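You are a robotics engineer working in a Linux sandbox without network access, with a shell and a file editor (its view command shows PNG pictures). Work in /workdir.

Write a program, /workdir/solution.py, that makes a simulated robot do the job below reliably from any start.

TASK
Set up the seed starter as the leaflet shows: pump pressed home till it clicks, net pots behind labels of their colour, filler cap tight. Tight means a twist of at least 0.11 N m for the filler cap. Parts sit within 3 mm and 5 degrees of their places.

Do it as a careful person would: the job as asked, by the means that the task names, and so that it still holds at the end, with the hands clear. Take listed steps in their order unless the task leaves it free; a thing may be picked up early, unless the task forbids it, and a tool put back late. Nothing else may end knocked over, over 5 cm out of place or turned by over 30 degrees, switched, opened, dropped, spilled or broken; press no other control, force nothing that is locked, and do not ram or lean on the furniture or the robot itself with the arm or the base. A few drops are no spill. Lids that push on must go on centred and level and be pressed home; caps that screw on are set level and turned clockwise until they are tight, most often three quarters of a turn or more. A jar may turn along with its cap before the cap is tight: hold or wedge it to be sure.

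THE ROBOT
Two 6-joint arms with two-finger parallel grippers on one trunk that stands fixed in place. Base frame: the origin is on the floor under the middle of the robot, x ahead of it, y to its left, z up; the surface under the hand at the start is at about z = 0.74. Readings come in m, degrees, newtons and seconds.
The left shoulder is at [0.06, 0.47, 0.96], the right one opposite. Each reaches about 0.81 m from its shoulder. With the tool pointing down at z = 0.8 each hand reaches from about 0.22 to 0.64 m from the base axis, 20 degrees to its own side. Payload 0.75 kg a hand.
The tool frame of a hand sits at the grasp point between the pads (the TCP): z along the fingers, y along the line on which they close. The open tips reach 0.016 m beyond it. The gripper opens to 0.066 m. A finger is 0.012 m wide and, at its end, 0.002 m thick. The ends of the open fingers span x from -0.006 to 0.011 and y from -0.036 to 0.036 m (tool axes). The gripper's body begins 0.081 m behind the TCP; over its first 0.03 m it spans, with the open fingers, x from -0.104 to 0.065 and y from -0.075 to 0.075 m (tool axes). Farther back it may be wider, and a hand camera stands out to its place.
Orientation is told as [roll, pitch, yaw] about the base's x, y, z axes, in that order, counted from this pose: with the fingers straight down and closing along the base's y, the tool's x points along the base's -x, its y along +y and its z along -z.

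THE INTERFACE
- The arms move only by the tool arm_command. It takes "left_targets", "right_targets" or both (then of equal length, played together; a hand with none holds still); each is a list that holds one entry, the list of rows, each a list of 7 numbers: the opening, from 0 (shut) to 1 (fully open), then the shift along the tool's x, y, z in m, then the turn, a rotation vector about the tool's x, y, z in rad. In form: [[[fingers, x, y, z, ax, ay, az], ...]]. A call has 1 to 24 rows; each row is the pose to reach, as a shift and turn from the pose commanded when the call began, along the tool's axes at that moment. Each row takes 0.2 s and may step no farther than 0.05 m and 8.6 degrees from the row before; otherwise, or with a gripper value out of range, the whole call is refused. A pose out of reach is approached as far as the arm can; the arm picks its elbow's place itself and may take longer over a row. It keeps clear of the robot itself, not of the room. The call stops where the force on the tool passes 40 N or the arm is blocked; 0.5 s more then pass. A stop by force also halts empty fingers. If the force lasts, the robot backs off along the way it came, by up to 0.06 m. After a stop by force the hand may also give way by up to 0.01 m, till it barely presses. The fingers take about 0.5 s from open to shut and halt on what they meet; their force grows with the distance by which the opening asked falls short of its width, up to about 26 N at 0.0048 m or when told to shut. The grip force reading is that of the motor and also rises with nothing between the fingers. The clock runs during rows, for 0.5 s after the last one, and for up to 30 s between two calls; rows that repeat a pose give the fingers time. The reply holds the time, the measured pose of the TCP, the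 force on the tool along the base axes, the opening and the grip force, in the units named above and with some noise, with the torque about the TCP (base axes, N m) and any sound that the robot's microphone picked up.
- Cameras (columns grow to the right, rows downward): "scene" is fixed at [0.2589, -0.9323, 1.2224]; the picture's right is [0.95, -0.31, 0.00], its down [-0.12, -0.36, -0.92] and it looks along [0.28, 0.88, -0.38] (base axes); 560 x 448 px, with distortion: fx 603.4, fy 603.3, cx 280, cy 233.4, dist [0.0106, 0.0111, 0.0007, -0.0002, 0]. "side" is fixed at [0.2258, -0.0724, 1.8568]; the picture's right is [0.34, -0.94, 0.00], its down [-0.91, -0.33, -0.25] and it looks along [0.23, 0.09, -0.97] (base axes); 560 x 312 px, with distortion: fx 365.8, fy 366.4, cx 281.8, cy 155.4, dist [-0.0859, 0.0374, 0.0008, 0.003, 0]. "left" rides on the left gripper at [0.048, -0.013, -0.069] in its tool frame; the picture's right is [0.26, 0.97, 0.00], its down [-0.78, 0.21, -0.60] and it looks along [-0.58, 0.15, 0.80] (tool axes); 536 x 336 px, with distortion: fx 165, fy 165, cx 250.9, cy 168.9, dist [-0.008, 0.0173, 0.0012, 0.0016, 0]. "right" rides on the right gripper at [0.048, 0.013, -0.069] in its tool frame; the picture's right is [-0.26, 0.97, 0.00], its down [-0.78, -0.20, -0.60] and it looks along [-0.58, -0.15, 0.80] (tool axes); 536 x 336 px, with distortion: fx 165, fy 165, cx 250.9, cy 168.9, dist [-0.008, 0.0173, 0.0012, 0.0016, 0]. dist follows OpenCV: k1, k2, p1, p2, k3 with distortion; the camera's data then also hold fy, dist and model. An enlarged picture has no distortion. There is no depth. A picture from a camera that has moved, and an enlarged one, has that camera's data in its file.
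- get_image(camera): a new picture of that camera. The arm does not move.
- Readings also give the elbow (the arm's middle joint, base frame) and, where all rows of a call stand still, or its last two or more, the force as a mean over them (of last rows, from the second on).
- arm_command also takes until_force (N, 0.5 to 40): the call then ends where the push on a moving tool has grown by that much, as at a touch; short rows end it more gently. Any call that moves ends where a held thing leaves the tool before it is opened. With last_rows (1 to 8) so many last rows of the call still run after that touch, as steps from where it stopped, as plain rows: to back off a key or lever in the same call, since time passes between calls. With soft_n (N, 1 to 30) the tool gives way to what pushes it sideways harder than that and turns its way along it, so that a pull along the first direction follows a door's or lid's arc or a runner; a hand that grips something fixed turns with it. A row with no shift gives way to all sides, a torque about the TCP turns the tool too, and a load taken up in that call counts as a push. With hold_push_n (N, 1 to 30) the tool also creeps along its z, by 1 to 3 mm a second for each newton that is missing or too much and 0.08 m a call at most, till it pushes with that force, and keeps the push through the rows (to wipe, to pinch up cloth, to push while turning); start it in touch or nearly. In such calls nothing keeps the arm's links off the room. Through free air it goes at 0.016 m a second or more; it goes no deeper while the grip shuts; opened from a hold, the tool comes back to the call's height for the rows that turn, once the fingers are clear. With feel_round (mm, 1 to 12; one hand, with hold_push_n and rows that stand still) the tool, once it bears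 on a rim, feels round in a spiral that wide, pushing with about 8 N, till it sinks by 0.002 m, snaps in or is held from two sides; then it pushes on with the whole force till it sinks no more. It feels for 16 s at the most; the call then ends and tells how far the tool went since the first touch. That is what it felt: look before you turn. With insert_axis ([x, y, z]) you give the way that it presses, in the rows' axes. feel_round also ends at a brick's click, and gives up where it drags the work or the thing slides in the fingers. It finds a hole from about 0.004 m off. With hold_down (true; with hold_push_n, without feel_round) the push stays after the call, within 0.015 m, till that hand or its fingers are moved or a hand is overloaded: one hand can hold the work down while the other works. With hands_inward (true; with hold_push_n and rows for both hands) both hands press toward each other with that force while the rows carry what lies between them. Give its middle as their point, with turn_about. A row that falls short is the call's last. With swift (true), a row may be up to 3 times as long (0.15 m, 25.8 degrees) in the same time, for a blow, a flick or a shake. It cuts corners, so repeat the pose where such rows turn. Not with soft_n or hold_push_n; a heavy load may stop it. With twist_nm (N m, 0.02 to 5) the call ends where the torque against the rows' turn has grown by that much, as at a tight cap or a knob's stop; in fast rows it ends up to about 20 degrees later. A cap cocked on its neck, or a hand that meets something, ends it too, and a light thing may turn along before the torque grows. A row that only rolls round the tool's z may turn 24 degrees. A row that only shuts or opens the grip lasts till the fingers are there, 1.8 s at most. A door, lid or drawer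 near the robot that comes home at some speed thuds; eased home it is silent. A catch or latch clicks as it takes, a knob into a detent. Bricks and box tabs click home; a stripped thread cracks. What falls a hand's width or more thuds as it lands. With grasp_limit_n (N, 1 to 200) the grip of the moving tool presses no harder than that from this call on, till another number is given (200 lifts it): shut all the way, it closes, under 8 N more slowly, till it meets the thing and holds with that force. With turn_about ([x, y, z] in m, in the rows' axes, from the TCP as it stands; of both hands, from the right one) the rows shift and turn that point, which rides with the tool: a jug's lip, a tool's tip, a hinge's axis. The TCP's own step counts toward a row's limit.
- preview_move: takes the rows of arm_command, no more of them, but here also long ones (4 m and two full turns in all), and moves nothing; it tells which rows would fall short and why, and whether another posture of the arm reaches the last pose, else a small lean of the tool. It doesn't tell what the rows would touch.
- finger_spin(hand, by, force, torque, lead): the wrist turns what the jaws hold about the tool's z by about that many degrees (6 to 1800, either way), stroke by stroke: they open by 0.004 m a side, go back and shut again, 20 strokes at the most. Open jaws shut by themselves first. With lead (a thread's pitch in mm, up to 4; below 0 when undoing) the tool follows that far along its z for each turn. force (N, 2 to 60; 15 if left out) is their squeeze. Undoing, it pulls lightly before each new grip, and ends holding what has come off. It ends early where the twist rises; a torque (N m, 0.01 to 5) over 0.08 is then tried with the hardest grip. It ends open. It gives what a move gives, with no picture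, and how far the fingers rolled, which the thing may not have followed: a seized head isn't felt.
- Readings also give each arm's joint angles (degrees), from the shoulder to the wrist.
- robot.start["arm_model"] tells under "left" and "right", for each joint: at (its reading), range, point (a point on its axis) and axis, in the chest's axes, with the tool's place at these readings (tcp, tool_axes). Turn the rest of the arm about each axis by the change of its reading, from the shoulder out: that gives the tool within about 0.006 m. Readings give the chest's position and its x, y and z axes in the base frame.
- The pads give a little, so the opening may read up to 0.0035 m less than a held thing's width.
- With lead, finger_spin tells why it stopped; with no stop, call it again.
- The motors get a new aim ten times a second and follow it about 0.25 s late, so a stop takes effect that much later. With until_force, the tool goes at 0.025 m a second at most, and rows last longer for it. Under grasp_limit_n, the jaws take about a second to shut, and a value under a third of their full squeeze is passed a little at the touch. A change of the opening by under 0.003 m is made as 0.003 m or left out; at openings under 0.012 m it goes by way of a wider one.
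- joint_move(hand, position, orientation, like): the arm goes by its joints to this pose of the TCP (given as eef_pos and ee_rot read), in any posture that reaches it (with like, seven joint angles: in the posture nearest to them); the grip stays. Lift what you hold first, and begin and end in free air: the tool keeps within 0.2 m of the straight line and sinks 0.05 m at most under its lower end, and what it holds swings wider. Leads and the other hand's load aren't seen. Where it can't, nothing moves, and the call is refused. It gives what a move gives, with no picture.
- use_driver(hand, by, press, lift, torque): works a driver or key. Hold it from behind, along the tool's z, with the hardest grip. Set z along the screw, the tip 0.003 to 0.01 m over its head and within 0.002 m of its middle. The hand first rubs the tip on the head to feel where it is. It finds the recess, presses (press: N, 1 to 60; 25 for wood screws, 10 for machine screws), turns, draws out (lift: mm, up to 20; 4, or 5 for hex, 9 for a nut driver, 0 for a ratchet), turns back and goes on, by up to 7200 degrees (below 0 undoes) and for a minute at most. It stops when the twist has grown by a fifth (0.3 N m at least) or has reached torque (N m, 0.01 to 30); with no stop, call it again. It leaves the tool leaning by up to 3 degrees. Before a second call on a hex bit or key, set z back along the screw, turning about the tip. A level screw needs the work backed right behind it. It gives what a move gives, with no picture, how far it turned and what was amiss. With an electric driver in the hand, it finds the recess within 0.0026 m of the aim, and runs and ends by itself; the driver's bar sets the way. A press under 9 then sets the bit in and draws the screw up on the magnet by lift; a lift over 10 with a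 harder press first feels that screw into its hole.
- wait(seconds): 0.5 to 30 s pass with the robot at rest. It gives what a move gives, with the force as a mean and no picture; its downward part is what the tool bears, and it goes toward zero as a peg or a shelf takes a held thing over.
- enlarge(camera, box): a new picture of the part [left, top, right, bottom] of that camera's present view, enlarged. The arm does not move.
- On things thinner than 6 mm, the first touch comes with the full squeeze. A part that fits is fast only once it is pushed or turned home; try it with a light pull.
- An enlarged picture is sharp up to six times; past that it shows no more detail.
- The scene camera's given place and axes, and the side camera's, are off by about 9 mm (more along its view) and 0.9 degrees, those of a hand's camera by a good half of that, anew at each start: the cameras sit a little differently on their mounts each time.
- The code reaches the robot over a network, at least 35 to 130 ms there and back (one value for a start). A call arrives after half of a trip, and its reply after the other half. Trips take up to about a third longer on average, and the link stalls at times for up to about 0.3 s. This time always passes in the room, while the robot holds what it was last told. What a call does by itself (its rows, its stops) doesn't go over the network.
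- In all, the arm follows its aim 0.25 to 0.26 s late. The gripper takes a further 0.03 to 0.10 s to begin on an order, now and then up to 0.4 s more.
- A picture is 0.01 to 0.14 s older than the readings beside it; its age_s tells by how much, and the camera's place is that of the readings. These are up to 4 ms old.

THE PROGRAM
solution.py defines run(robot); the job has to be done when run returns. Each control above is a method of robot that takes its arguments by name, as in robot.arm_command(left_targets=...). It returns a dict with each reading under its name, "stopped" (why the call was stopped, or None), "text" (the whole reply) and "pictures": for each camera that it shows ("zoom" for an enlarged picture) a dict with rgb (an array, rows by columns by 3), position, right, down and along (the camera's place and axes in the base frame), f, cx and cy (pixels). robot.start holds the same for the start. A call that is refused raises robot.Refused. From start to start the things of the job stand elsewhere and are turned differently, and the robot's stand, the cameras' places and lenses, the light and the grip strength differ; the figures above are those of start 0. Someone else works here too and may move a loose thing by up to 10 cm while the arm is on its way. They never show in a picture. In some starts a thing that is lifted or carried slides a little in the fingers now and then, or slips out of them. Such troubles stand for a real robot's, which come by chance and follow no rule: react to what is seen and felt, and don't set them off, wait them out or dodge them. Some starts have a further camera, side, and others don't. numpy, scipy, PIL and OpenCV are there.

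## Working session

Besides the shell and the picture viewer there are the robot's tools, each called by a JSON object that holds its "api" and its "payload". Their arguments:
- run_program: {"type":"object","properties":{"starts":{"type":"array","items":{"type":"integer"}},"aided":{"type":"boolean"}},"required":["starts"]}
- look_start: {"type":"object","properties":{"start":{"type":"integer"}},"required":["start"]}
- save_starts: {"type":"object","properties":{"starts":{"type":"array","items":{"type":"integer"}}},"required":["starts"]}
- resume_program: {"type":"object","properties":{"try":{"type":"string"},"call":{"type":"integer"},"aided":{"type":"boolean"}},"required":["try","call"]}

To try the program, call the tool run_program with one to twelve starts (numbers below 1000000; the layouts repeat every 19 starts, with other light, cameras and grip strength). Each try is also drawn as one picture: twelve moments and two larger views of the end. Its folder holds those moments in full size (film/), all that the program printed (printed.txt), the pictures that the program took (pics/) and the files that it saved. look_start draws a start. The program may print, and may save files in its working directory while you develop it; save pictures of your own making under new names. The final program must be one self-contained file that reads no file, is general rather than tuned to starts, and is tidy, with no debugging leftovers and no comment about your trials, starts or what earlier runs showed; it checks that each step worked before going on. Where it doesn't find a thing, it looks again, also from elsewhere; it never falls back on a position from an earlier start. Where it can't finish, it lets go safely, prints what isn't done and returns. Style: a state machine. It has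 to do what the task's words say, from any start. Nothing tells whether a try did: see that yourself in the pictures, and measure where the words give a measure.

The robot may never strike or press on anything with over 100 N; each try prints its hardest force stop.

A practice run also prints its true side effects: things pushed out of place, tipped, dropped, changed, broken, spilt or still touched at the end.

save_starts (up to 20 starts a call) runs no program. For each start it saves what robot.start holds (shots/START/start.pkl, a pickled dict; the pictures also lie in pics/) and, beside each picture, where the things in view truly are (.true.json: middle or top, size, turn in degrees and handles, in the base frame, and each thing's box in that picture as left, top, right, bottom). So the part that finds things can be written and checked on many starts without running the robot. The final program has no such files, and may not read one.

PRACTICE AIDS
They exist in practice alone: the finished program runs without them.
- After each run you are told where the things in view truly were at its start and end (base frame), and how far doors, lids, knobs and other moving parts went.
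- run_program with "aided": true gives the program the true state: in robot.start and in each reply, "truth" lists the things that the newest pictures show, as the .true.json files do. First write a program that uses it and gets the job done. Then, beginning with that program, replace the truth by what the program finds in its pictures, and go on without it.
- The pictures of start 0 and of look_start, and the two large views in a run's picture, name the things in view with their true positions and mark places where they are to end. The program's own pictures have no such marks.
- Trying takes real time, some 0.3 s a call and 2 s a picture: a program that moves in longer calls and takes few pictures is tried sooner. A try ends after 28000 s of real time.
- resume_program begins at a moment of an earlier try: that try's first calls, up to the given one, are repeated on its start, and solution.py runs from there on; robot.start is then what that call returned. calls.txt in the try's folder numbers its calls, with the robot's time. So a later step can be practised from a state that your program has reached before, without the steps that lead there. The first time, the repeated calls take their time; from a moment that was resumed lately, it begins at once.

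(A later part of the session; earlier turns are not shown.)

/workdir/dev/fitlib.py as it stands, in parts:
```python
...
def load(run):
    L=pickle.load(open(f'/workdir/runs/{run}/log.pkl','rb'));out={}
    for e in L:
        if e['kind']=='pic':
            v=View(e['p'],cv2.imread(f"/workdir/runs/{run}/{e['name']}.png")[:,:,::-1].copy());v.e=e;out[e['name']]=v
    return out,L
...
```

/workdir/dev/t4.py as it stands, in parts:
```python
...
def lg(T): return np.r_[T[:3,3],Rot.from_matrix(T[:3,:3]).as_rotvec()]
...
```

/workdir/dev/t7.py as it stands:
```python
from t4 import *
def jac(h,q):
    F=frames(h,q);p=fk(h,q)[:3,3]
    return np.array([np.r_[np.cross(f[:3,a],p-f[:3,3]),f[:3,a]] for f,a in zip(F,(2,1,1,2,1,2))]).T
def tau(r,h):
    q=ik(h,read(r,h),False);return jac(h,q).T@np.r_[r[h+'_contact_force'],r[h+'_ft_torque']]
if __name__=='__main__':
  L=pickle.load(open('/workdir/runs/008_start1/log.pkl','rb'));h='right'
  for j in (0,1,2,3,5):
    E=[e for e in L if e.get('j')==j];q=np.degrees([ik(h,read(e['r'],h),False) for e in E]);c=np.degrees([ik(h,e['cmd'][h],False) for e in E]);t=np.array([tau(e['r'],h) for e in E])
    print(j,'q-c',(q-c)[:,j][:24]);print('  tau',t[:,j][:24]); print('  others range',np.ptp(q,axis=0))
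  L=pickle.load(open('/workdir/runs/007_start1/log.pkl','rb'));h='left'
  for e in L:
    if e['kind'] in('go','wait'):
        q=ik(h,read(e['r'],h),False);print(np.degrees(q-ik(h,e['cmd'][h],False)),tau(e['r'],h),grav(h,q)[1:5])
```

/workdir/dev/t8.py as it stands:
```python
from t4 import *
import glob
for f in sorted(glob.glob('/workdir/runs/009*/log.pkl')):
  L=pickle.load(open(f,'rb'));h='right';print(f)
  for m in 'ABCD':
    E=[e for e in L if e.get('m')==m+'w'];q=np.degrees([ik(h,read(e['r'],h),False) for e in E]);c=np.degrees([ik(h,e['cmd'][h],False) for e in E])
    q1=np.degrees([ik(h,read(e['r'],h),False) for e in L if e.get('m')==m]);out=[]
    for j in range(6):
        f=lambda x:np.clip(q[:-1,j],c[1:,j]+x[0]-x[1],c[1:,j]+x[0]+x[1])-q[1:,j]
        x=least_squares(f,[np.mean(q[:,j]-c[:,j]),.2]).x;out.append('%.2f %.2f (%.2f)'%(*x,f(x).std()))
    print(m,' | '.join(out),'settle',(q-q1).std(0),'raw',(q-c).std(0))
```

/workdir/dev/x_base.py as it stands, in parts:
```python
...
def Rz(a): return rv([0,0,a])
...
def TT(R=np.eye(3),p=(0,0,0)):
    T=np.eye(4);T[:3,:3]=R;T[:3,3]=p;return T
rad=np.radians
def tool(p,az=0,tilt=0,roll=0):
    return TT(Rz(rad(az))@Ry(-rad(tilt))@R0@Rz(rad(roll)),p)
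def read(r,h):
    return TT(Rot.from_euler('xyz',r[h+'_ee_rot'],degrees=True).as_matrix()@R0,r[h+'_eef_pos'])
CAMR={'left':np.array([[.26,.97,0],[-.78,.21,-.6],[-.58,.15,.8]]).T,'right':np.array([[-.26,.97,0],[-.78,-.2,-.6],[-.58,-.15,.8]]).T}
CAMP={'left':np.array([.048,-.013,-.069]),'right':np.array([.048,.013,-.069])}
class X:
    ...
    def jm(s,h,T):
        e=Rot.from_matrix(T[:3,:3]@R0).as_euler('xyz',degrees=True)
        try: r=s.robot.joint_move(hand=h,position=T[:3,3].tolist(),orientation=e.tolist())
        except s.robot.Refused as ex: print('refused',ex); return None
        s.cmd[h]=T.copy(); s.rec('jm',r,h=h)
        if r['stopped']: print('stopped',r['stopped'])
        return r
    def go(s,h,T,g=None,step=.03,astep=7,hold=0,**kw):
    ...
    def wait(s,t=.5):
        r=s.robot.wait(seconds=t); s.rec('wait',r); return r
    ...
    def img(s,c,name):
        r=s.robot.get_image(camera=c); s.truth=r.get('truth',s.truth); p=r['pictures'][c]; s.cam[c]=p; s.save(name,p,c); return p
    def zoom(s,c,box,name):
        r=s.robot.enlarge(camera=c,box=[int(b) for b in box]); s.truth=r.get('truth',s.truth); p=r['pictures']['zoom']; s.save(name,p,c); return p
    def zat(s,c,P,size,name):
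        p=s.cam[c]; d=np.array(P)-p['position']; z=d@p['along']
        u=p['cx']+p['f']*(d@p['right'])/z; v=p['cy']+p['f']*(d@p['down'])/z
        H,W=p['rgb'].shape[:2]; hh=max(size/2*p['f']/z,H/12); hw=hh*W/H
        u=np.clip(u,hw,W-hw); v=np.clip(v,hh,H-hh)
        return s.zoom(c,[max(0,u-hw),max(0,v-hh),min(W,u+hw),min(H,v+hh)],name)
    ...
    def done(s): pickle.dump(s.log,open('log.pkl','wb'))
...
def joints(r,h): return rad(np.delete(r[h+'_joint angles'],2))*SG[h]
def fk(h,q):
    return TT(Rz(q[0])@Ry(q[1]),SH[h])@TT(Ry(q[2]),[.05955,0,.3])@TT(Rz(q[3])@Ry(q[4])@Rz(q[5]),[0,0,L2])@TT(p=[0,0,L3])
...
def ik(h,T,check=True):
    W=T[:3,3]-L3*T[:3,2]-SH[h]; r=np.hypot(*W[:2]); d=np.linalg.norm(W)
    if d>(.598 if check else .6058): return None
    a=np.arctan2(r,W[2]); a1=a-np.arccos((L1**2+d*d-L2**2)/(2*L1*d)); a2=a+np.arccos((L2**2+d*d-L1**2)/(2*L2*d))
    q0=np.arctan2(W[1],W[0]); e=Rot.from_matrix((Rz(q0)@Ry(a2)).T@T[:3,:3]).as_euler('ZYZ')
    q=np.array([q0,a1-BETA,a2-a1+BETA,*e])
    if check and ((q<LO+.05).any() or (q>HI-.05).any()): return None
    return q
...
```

{"api": "run_program", "payload": {"starts": [1,2]}}

```text
start 1: the program crashed; ended at 350 s after 292 calls; force stops 0; side effects: none; picture: runs/009_start1/film.png
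truly, at the start (base frame, m): seed starter tank middle [0.576, 0.053, 0.791], turned -90.0 degrees; grow deck middle [0.439, 0.054, 0.756], turned -90.0 degrees; green net pot middle [0.522, 0.302, 0.77], turned -153.0 degrees; peat cone middle [0.561, 0.248, 0.772], turned -89.0 degrees; sprouting dome middle [0.257, 0.025, 0.759], turned -117.0 degrees; purple net pot middle [0.51, 0.384, 0.77], turned -90.0 degrees; peat cone middle [0.635, 0.326, 0.772], turned -122.0 degrees; sprouting dome middle [0.469, -0.139, 0.767], turned -63.0 degrees; orange net pot middle [0.509, 0.234, 0.77], turned -90.0 degrees; peat cone middle [0.668, 0.406, 0.772], turned -166.0 degrees; sprouting dome middle [0.447, -0.242, 0.767], turned -171.0 degrees; lamp post middle [0.523, -0.126, 0.819], turned -90.0 degrees; lamp hood middle [0.577, -0.321, 0.759], turned -85.0 degrees; water pump middle [0.434, 0.229, 0.771], turned -90.0 degrees; filler cap middle [0.435, 0.319, 0.756], turned -90.0 degrees; green potting mat middle [0.544, 0.053, 0.751], turned -90.0 degrees
truly, at the end (base frame, m): seed starter tank middle [0.576, 0.053, 0.791], turned -90.0 degrees; grow deck middle [0.439, 0.054, 0.756], turned -90.0 degrees; green net pot middle [0.522, 0.302, 0.77], turned -153.0 degrees; peat cone middle [0.561, 0.248, 0.772], turned -89.0 degrees; sprouting dome middle [0.257, 0.025, 0.759], turned -117.0 degrees; purple net pot middle [0.51, 0.384, 0.77], turned -90.0 degrees; peat cone middle [0.635, 0.326, 0.772], turned -122.0 degrees; sprouting dome middle [0.469, -0.139, 0.767], turned -63.0 degrees; orange net pot middle [0.509, 0.234, 0.77], turned -90.0 degrees; peat cone middle [0.668, 0.406, 0.772], turned -166.0 degrees; sprouting dome middle [0.447, -0.242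, 0.767], turned -171.0 degrees; lamp post middle [0.523, -0.126, 0.819], turned -90.0 degrees; lamp hood middle [0.577, -0.321, 0.759], turned -85.0 degrees; water pump middle [0.434, 0.229, 0.771], turned -90.0 degrees; filler cap middle [0.435, 0.319, 0.756], turned -90.0 degrees; green potting mat middle [0.544, 0.053, 0.751], turned -90.0 degrees
Traceback (most recent call last):
  File "solution.py", line 98, in run
    x.rows(h,[fk(h,q+a*k) for k in(1.3,1.3,-1.1,-1.1,.9,.9,-.7,-.7,.5,.5)]+[T])
    ~~~~~~^^^^^^^^^^^^^^^^^^^^^^^^^^^^^^^^^^^^^^^^^^^^^^^^^^^^^^^^^^^^^^^^^^^^^
  File "solution.py", line 82, in rows_to
    r=s.robot.arm_command(**{h+'_targets':[rows]},**kw); s.cmd[h]=Ts[-1].copy(); s.rec('rows',r,h=h)
Refused: row 1 steps farther than a row can; nothing moved

start 2: the program crashed; ended at 361 s after 292 calls; force stops 0; side effects: none; picture: runs/009_start2/film.png
truly, at the start (base frame, m): seed starter tank middle [0.577, 0.01, 0.791], turned -90.0 degrees; grow deck middle [0.362, 0.023, 0.754], turned -35.0 degrees; green net pot middle [0.51, 0.265, 0.77], turned -90.0 degrees; peat cone middle [0.57, 0.169, 0.772], turned -163.0 degrees; sprouting dome middle [0.304, -0.219, 0.759], turned 50.0 degrees; purple net pot middle [0.51, 0.34, 0.77], turned -90.0 degrees; peat cone middle [0.448, 0.412, 0.764], turned 157.0 degrees; sprouting dome middle [0.47, -0.233, 0.767], turned -173.0 degrees; orange net pot middle [0.51, 0.19, 0.77], turned -90.0 degrees; peat cone middle [0.563, 0.334, 0.772], turned 1.0 degrees; sprouting dome middle [0.344, -0.297, 0.759], turned 79.0 degrees; lamp post middle [0.525, -0.17, 0.819], turned -90.0 degrees; lamp hood middle [0.615, -0.337, 0.759], turned 170.0 degrees; water pump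 middle [0.435, 0.185, 0.771], turned -90.0 degrees; filler cap middle [0.44, 0.282, 0.756], turned 173.0 degrees; green potting mat middle [0.545, 0.01, 0.751], turned -90.0 degrees
truly, at the end (base frame, m): seed starter tank middle [0.577, 0.01, 0.791], turned -90.0 degrees; grow deck middle [0.362, 0.023, 0.754], turned -35.0 degrees; green net pot middle [0.51, 0.265, 0.77], turned -90.0 degrees; peat cone middle [0.57, 0.169, 0.772], turned -163.0 degrees; sprouting dome middle [0.304, -0.219, 0.759], turned 50.0 degrees; purple net pot middle [0.51, 0.34, 0.77], turned -90.0 degrees; peat cone middle [0.448, 0.412, 0.764], turned 157.0 degrees; sprouting dome middle [0.47, -0.233, 0.767], turned -173.0 degrees; orange net pot middle [0.51, 0.19, 0.77], turned -90.0 degrees; peat cone middle [0.563, 0.334, 0.772], turned 1.0 degrees; sprouting dome middle [0.344, -0.297, 0.759], turned 79.0 degrees; lamp post middle [0.525, -0.17, 0.819], turned -90.0 degrees; lamp hood middle [0.615, -0.337, 0.759], turned 170.0 degrees; water pump middle [0.435, 0.185, 0.771], turned -90.0 degrees; filler cap middle [0.44, 0.282, 0.756], turned 173.0 degrees; green potting mat middle [0.545, 0.01, 0.751], turned -90.0 degrees
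Traceback (most recent call last):
  File "solution.py", line 98, in run
    x.rows(h,[fk(h,q+a*k) for k in(1.3,1.3,-1.1,-1.1,.9,.9,-.7,-.7,.5,.5)]+[T])
    ~~~~~~^^^^^^^^^^^^^^^^^^^^^^^^^^^^^^^^^^^^^^^^^^^^^^^^^^^^^^^^^^^^^^^^^^^^^
  File "solution.py", line 82, in rows_to
    r=s.robot.arm_command(**{h+'_targets':[rows]},**kw); s.cmd[h]=Ts[-1].copy(); s.rec('rows',r,h=h)
Refused: row 1 steps farther than a row can; nothing moved
```

```bash
cd /workdir/dev; python3 t8.py
```

```text
(no output)
```

```bash
cd /workdir; cat > dev/x6.py <<'E'
def servo_test(x):
    h='right'; rng=np.random.default_rng(0)
    x.jm('left',tool([.25,.6,1.05],30))
    T0=tool([.31,-.0,.92],0,0,0); x.jm(h,T0); q0=ik(h,T0); x.wait(1)
    for mode in 'ABCD':
        for i in range(32):
            q=q0+rad(rng.uniform(-1,1,6)*[.8,1.5,1.,.8,.8,1]); T=fk(h,q)
            if mode=='A': x.rows(h,[T])
            if mode=='B': x.rows(h,[T@TT(Rz(rad(3))),T])
            if mode=='C': x.rows(h,[T,T,T,T])
            if mode=='D':
                a=rad(np.array([.6,-1.3,.8,.4,.4,.6]))
                x.rows(h,[T]+[fk(h,q+a*k) for k in(1.3,1.3,-1.1,-1.1,.9,.9,-.7,-.7,.5,.5)]+[T])
            x.log[-1]['m']=mode; x.wait(.5); x.log[-1]['m']=mode+'w'
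def closeups(x):
    rng=np.random.default_rng(1);T0=list(x.truth)
    park={'left':tool([.25,.6,1.05],30),'right':tool([.25,-.6,1.05],-30)}
    off={'left':rad([.96,.17,.6,-2.35,2.14,-3.67]),'right':rad([-.6,-.15,-.35,3.01,-2.5,-1.31])}
    x.jm('left',park['left']); x.jm('right',park['right'])
    def get(n,k=0): return [t for t in T0 if n in t['name']][k]
    tk=np.array(get('tank')['centre'])
    jobs=[('left','pump',get('pump')['centre'],.07,.85),('left','cap',get('cap')['centre'],.06,.85),('left','pot',get('purple')['centre'],.08,.85),('left','cone',get('cone',1)['centre'],.08,.85),
     ('left','neck',tk+[.038,.088,.025],.05,.89),('left','deck',get('deck')['centre'],.2,.87),
     ('right','dome',get('dome',2)['centre'],.09,.87),('right','domeb',get('dome',0)['centre'],.09,.87),('right','hood',get('hood')['centre'],.2,.9),('right','hoodsock',np.array(get('hood')['centre'])+[.04,0,0],.07,.86),('right','post',get('post')['centre'],.17,.93),('right','sock',tk+[.044,0,.04],.06,.92),('right','pin',tk+[-.022,-.032,-.03],.05,.9)]
    last='left'
    for h,n,C,size,zmin in jobs:
        if h!=last: x.jm(last,park[last]); last=h
        C=np.array(C);Ts=[];cnt=0
        while len(Ts)<40 and cnt<60000:
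            cnt+=1
            R=tool([0,0,0],rng.uniform(-180,180),rng.uniform(0,55),rng.uniform(-180,180))
            d=CAMR[h]@np.array([rng.uniform(-.2,.2),rng.uniform(-.6,-.3),1])*rng.uniform(.12,.2+size*.6)
            p=C-R[:3,:3]@(CAMP[h]+d);T=TT(R[:3,:3],p)
            if p[2]<zmin: continue
            q=ik(h,T)
            if q is None or abs(q[3])>1.3 or q[4]<.3 or abs(q[5])>2.4: continue
            pts=(T@np.array([[-.11,.03,-.09,1],[-.11,-.03,-.09,1],[.07,.075,-.07,1],[.07,-.075,-.07,1],[0,.04,.016,1],[0,-.04,.016,1]]).T)
            if pts[2].min()<zmin-.02 or pts[0].max()>.72 or pts[0].min()<.22: continue
            if h=='right' and np.hypot(p[0]-.523,p[1]+.126)<.15 and pts[2].min()<.91: continue
            e=-R[:3,:3]@d;e/=np.linalg.norm(e)
            if n=='pin' and (abs(e[0]/e[2])>.25): continue
            Ts.append((q[5],T,e))
        if not Ts: continue
        sel=[max(Ts,key=lambda t:t[2][2])]
        while len(sel)<min(6,len(Ts)): sel.append(max(Ts,key=lambda t:min(np.linalg.norm(t[2]-s[2]) for s in sel)))
        for i,(_,T,e) in enumerate(sorted(sel,key=lambda t:t[0])):
            Tc=fk(h,ik(h,T)-off[h]);up=TT(p=[0,0,max(0,.99-x.cmd[h][2,3])])
            U=TT(p=[-.02,0,max(0,.97-T[2,3])])@Tc
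            x.go(h,TT(p=[-.02,0,max(0,.97-x.cmd[h][2,3])])@x.cmd[h])
            qa,qb=ik(h,x.cmd[h],False),ik(h,U,False)
            if qa is None or qb is None: continue
            N=int(max(abs(qb-qa).max()/.07,1))+1
            for k in range(0,N,24): x.rows(h,[fk(h,qa+(qb-qa)*m/N) for m in range(k+1,min(N,k+24)+1)])
            x.go(h,Tc,hold=2); x.cam[h]=dict(x.cam[h]); Cm=T@TT(CAMR[h],CAMP[h]); x.cam[h].update(position=Cm[:3,3],right=Cm[:3,0],down=Cm[:3,1],along=Cm[:3,2])
            x.zat(h,C,size*1.2,f'{n}_{i}')
def fingers(x):
    A=tool([.33,-.05,.99],0,0,0); x.jm('right',A)
    Tl=tool([.33,.13,.93],-90,55,180); 
    print(ik('left',Tl))
    for roll in(0,45,90,135,-45,-90):
        A=tool([.33,-.05,.95],0,0,roll)
        if roll==-45: x.go('right',tool([.33,-.05,.95],0,0,60))
        x.go('right',A,hold=2); x.img('scene',f's{roll}')
        x.zat('scene',A[:3,3]+[0,0,.04],.16,f'fs{roll}');x.img('side','sd')
    for h in('left','right'):
        x.jm(h,tool([.3,.35 if h=='left' else -.35,.9]))
        for g in(1,.6,.3):
            x.go(h,x.cmd[h],g=g,hold=3); x.img(h,f'{h}{g}'); x.zoom(h,[140,90,364,230],f'{h}{g}z')
def run(robot):
    x=X(robot); y=robot.start['left_eef_pos'][0]
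    try:
        if abs(y-.2906)<.001: closeups(x)
        elif abs(y-.3381)<.001: servo_test(x)
        else: fingers(x)
    finally: x.done()
E
cat dev/x_base.py dev/x6.py > solution.py; sed -i 's/009\*/010_start2/' dev/t8.py
```

```text
(no output)
```

{"api": "run_program", "payload": {"starts": [1,2,16], "aided": true}}

```text
start 1: the program crashed; ended at 173 s after 89 calls; force stops 0; side effects: none; picture: runs/010_start1/film.png
truly, at the start (base frame, m): seed starter tank middle [0.576, 0.053, 0.791], turned -90.0 degrees; grow deck middle [0.439, 0.054, 0.756], turned -90.0 degrees; green net pot middle [0.522, 0.302, 0.77], turned -153.0 degrees; peat cone middle [0.561, 0.248, 0.772], turned -89.0 degrees; sprouting dome middle [0.257, 0.025, 0.759], turned -117.0 degrees; purple net pot middle [0.51, 0.384, 0.77], turned -90.0 degrees; peat cone middle [0.635, 0.326, 0.772], turned -122.0 degrees; sprouting dome middle [0.469, -0.139, 0.767], turned -63.0 degrees; orange net pot middle [0.509, 0.234, 0.77], turned -90.0 degrees; peat cone middle [0.668, 0.406, 0.772], turned -166.0 degrees; sprouting dome middle [0.447, -0.242, 0.767], turned -171.0 degrees; lamp post middle [0.523, -0.126, 0.819], turned -90.0 degrees; lamp hood middle [0.577, -0.321, 0.759], turned -85.0 degrees; water pump middle [0.434, 0.229, 0.771], turned -90.0 degrees; filler cap middle [0.435, 0.319, 0.756], turned -90.0 degrees; green potting mat middle [0.544, 0.053, 0.751], turned -90.0 degrees
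truly, at the end (base frame, m): seed starter tank middle [0.576, 0.053, 0.791], turned -90.0 degrees; grow deck middle [0.439, 0.054, 0.756], turned -90.0 degrees; green net pot middle [0.522, 0.302, 0.77], turned -153.0 degrees; peat cone middle [0.561, 0.248, 0.772], turned -89.0 degrees; sprouting dome middle [0.257, 0.025, 0.759], turned -117.0 degrees; purple net pot middle [0.51, 0.384, 0.77], turned -90.0 degrees; peat cone middle [0.635, 0.326, 0.772], turned -122.0 degrees; sprouting dome middle [0.469, -0.139, 0.767], turned -63.0 degrees; orange net pot middle [0.509, 0.234, 0.77], turned -90.0 degrees; peat cone middle [0.668, 0.406, 0.772], turned -166.0 degrees; sprouting dome middle [0.447, -0.242, 0.767], turned -171.0 degrees; lamp post middle [0.523, -0.126, 0.819], turned -90.0 degrees; lamp hood middle [0.577, -0.321, 0.759], turned -85.0 degrees; water pump middle [0.434, 0.229, 0.771], turned -90.0 degrees; filler cap middle [0.435, 0.319, 0.756], turned -90.0 degrees; seed starter leaflet middle [0.827, 0.153, 0.873], turned -94.0 degrees
Traceback (most recent call last):
  File "solution.py", line 157, in run
    if abs(y-.2906)<.001: closeups(x)
                          ~~~~~~~~^^^
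  File "solution.py", line 138, in closeups
    for k in range(0,N,24): x.rows(h,[fk(h,qa+(qb-qa)*m/N) for m in range(k+1,min(N,k+24)+1)])
                            ~~~~~~^^^^^^^^^^^^^^^^^^^^^^^^^^^^^^^^^^^^^^^^^^^^^^^^^^^^^^^^^^^^
  File "solution.py", line 82, in rows_to
    r=s.robot.arm_command(**{h+'_targets':[rows]},**kw); s.cmd[h]=Ts[-1].copy(); s.rec('rows',r,h=h)
Refused: row 10 steps farther than a row can; nothing moved

start 2: the program ran to its end; ended at 346 s after 259 calls; force stops 0; side effects: none; picture: runs/010_start2/film.png
truly, at the start (base frame, m): seed starter tank middle [0.577, 0.01, 0.791], turned -90.0 degrees; grow deck middle [0.362, 0.023, 0.754], turned -35.0 degrees; green net pot middle [0.51, 0.265, 0.77], turned -90.0 degrees; peat cone middle [0.57, 0.169, 0.772], turned -163.0 degrees; sprouting dome middle [0.304, -0.219, 0.759], turned 50.0 degrees; purple net pot middle [0.51, 0.34, 0.77], turned -90.0 degrees; peat cone middle [0.448, 0.412, 0.764], turned 157.0 degrees; sprouting dome middle [0.47, -0.233, 0.767], turned -173.0 degrees; orange net pot middle [0.51, 0.19, 0.77], turned -90.0 degrees; peat cone middle [0.563, 0.334, 0.772], turned 1.0 degrees; sprouting dome middle [0.344, -0.297, 0.759], turned 79.0 degrees; lamp post middle [0.525, -0.17, 0.819], turned -90.0 degrees; lamp hood middle [0.615, -0.337, 0.759], turned 170.0 degrees; water pump middle [0.435, 0.185, 0.771], turned -90.0 degrees; filler cap middle [0.44, 0.282, 0.756], turned 173.0 degrees; green potting mat middle [0.545, 0.01, 0.751], turned -90.0 degrees
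truly, at the end (base frame, m): seed starter tank middle [0.577, 0.01, 0.791], turned -90.0 degrees; grow deck middle [0.362, 0.023, 0.754], turned -35.0 degrees; green net pot middle [0.51, 0.265, 0.77], turned -90.0 degrees; peat cone middle [0.57, 0.169, 0.772], turned -163.0 degrees; sprouting dome middle [0.304, -0.219, 0.759], turned 50.0 degrees; purple net pot middle [0.51, 0.34, 0.77], turned -90.0 degrees; peat cone middle [0.448, 0.412, 0.764], turned 157.0 degrees; sprouting dome middle [0.47, -0.233, 0.767], turned -173.0 degrees; orange net pot middle [0.51, 0.19, 0.77], turned -90.0 degrees; peat cone middle [0.563, 0.334, 0.772], turned 1.0 degrees; sprouting dome middle [0.344, -0.297, 0.759], turned 79.0 degrees; lamp post middle [0.525, -0.17, 0.819], turned -90.0 degrees; lamp hood middle [0.615, -0.337, 0.759], turned 170.0 degrees; water pump middle [0.435, 0.185, 0.771], turned -90.0 degrees; filler cap middle [0.44, 0.282, 0.756], turned 173.0 degrees; green potting mat middle [0.545, 0.01, 0.751], turned -90.0 degrees

start 16: the program ran to its end; ended at 36 s after 46 calls; force stops 0; side effects: none; picture: runs/010_start16/film.png
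truly, at the start (base frame, m): seed starter tank middle [0.602, 0.067, 0.791], turned 85.0 degrees; grow deck middle [0.394, 0.036, 0.756], turned 7.0 degrees; green net pot middle [0.51, 0.315, 0.77], turned -90.0 degrees; peat cone middle [0.672, 0.271, 0.772], turned -152.0 degrees; sprouting dome middle [0.461, -0.095, 0.767], turned 73.0 degrees; purple net pot middle [0.51, 0.39, 0.77], turned -90.0 degrees; peat cone middle [0.57, 0.49, 0.752], turned 11.0 degrees; sprouting dome middle [0.376, -0.269, 0.763], turned -128.0 degrees; orange net pot middle [0.51, 0.24, 0.77], turned -90.0 degrees; peat cone middle [0.451, 0.464, 0.764], turned -43.0 degrees; sprouting dome middle [0.301, -0.074, 0.759], turned 18.0 degrees; lamp post middle [0.525, -0.12, 0.819], turned -90.0 degrees; lamp hood middle [0.647, -0.302, 0.759], turned 144.0 degrees; water pump middle [0.435, 0.235, 0.771], turned -90.0 degrees; filler cap middle [0.435, 0.325, 0.756], turned -90.0 degrees; green potting mat middle [0.545, 0.06, 0.751], turned -90.0 degrees
truly, at the end (base frame, m): seed starter tank middle [0.602, 0.067, 0.791], turned 85.0 degrees; grow deck middle [0.394, 0.036, 0.756], turned 7.0 degrees; green net pot middle [0.51, 0.315, 0.77], turned -90.0 degrees; peat cone middle [0.672, 0.271, 0.772], turned -152.0 degrees; sprouting dome middle [0.461, -0.095, 0.767], turned 73.0 degrees; purple net pot middle [0.51, 0.39, 0.77], turned -90.0 degrees; peat cone middle [0.57, 0.49, 0.752], turned 11.0 degrees; sprouting dome middle [0.376, -0.269, 0.763], turned -128.0 degrees; orange net pot middle [0.51, 0.24, 0.77], turned -90.0 degrees; peat cone middle [0.451, 0.464, 0.764], turned -43.0 degrees; sprouting dome middle [0.301, -0.074, 0.759], turned 18.0 degrees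; lamp post middle [0.525, -0.12, 0.819], turned -90.0 degrees; lamp hood middle [0.647, -0.302, 0.759], turned 144.0 degrees; water pump middle [0.435, 0.235, 0.771], turned -90.0 degrees; filler cap middle [0.435, 0.325, 0.756], turned -90.0 degrees; green potting mat middle [0.545, 0.06, 0.751], turned -90.0 degrees
[-0.57875475  0.14503771  2.17215905 -1.40201938  0.76930045 -1.0832443 ]
```

```bash
cd /workdir/dev; python3 t8.py; ls ../runs/010_start1
```

```text
/workdir/runs/010_start2/log.pkl
A 0.04 0.27 (0.07) | 1.21 0.72 (0.15) | 0.79 0.27 (0.30) | -0.04 0.12 (0.09) | 0.07 -0.25 (0.25) | 0.06 0.34 (0.15) settle [0.04 0.1  0.14 0.08 0.14 0.07] raw [0.25 0.62 0.4  0.14 0.24 0.34]
B 0.02 0.26 (0.06) | 1.26 0.64 (0.10) | 0.59 0.36 (0.23) | -0.12 0.07 (0.10) | 0.24 -0.29 (0.21) | 0.72 -0.32 (0.17) settle [0.03 0.03 0.09 0.06 0.06 0.07] raw [0.24 0.56 0.38 0.12 0.21 0.17]
C 0.04 0.26 (0.08) | 1.22 0.73 (0.11) | 0.75 0.26 (0.20) | -0.05 0.08 (0.10) | -0.12 0.03 (0.19) | -0.03 0.41 (0.12) settle [0.01 0.03 0.06 0.03 0.05 0.02] raw [0.24 0.57 0.31 0.13 0.19 0.35]
D -0.03 0.00 (0.08) | 1.71 -0.46 (0.16) | 0.69 0.14 (0.28) | -0.01 0.02 (0.10) | 0.00 -0.01 (0.22) | -0.08 -0.00 (0.12) settle [0.01 0.03 0.06 0.05 0.07 0.04] raw [0.08 0.17 0.33 0.1  0.22 0.12]
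calls.txt
cap_0.png
cap_1.png
cap_2.png
cap_3.png
cap_4.png
cap_5.png
cone_0.png
film
film.png
log.pkl
pics
pot_0.png
pot_1.png
pot_2.png
pot_3.png
pot_4.png
pot_5.png
printed.txt
pump_0.png
pump_1.png
pump_2.png
pump_3.png
pump_4.png
pump_5.png
solution.py
```

```bash
cd /workdir/dev; sed -i "s/ik(h,read(e\['r'\],h),False)/joints(e['r'],h)/g" t8.py; python3 t8.py; cat > t9.py <<'E'
from t7 import *
L=pickle.load(open('/workdir/runs/010_start2/log.pkl','rb'));h='right'
E=[e for e in L if e.get('m','').endswith('w')]
R=np.array([lg(inv(fk(h,joints(e['r'],h)))@read(e['r'],h)) for e in E]);print('fk vs read',R.mean(0)*1000,R.std(0)*1000)
E=[e for e in L if e.get('m')=='Dw']
R=np.array([lg(inv(e['cmd'][h])@read(e['r'],h)) for e in E]);print('D cart',R.mean(0)*1000,R.std(0)*1000)
q=np.degrees([joints(e['r'],h)-ik(h,e['cmd'][h],False) for e in E]);print(np.corrcoef(q.T))
L=pickle.load(open('/workdir/runs/008_start1/log.pkl','rb'))
for j in (1,2,4):
    E=[e for e in L if e.get('j')==j];q=np.degrees([joints(e['r'],h) for e in E]);c=np.degrees([ik(h,e['cmd'][h],False) for e in E]);print(j,(q-c[-1])[:,j],np.ptp(q,axis=0))
E
python3 t9.py
```

```text
/workdir/runs/010_start2/log.pkl
A 0.04 0.28 (0.08) | 1.23 0.73 (0.15) | 0.77 0.26 (0.29) | -0.00 0.11 (0.09) | 0.23 -0.37 (0.24) | -0.01 0.33 (0.15) settle [0.05 0.09 0.08 0.07 0.11 0.06] raw [0.25 0.62 0.38 0.13 0.24 0.32]
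B 0.01 0.27 (0.07) | 1.29 0.66 (0.09) | 0.55 0.38 (0.21) | -0.08 0.07 (0.11) | -0.00 -0.00 (0.20) | 0.35 0.01 (0.17) settle [0.04 0.03 0.07 0.06 0.05 0.07] raw [0.25 0.56 0.39 0.13 0.2  0.17]
C 0.02 0.27 (0.08) | 1.23 0.75 (0.09) | 0.70 0.28 (0.19) | -0.03 0.08 (0.11) | -0.07 0.03 (0.18) | -0.08 0.40 (0.11) settle [0.02 0.04 0.05 0.03 0.   0.  ] raw [0.25 0.57 0.32 0.13 0.19 0.34]
D 0.25 -0.29 (0.09) | 1.26 -0.00 (0.16) | 0.66 0.14 (0.29) | 0.03 0.02 (0.09) | 0.31 -0.27 (0.23) | -0.13 -0.00 (0.12) settle [0.   0.03 0.04 0.05 0.05 0.  ] raw [0.09 0.17 0.34 0.09 0.23 0.12]
fk vs read [-0.06 -0.01  0.07 -0.07 -0.69  0.8 ] [0.31 0.22 0.29 0.96 0.8  0.91]
D cart [ 1.5  -3.47 15.07 29.72 15.66 -0.77] [0.73 0.8  1.05 1.9  2.14 2.11]
[[ 1.   -0.02  0.01 -0.21 -0.15  0.23]
 [-0.02  1.   -0.79 -0.16  0.5   0.12]
 [ 0.01 -0.79  1.    0.05 -0.79 -0.17]
 [-0.21 -0.16  0.05  1.    0.25  0.14]
 [-0.15  0.5  -0.79  0.25  1.    0.04]
 [ 0.23  0.12 -0.17  0.14  0.04  1.  ]]
1 [1.45 1.45 1.45 1.75 1.85 2.05 2.65 2.65 3.15 3.55 3.55 3.55 3.55 3.45 3.45 3.35 2.85 2.35 2.25 1.85 1.65 1.35 0.85 0.55 0.45 0.45 0.45 0.45 0.45] [0.1 3.1 0.4 0.3 0.7 0.2]
2 [0.87 1.07 1.17 1.27 1.77 2.17 2.37 2.37 2.77 3.07 3.07 2.47 2.47 2.47 2.47 1.97 1.77 1.47 1.27 1.17 0.67 0.67 0.47 0.27 0.27 0.67 0.67 0.67 0.77] [0.  0.4 2.8 0.2 1.3 0.1]
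4 [ 0.18  0.18  0.08  0.58  0.58  0.58  1.08  1.08  1.08  1.48  1.28  1.28  0.88  0.98  0.98  0.48  0.48  0.58  0.18  0.18 -0.42 -0.42 -0.42 -0.42 -0.52 -0.52 -0.52 -0.12
 -0.12] [0.1 0.1 0.3 0.3 2.  0. ]
```

```bash
cd /workdir; ls; ls dev runs tmp
```

```text
dev
pics
runs
shots
solution.py
start0
tmp
dev:
fitlib.py
mont.py
t1.py
t2.py
t3.py
t4.py
t5.py
t6.py
t7.py
t8.py
t9.py
tankm.py
x1.py
x2.py
x3.py
x4.py
x5.py
x6.py
x_base.py

runs:
002_start1
003_start1
005_start1
005_start10
005_start17
005_start9
006_start1
006_start16
006_start7
007_start1
008_start1
009_start1
009_start2
010_start1
010_start16
010_start2

tmp:
a.py
m_scene.png
m_side.png
t1.pkl
t2.pkl
t3.pkl
tr.py
x.png
```

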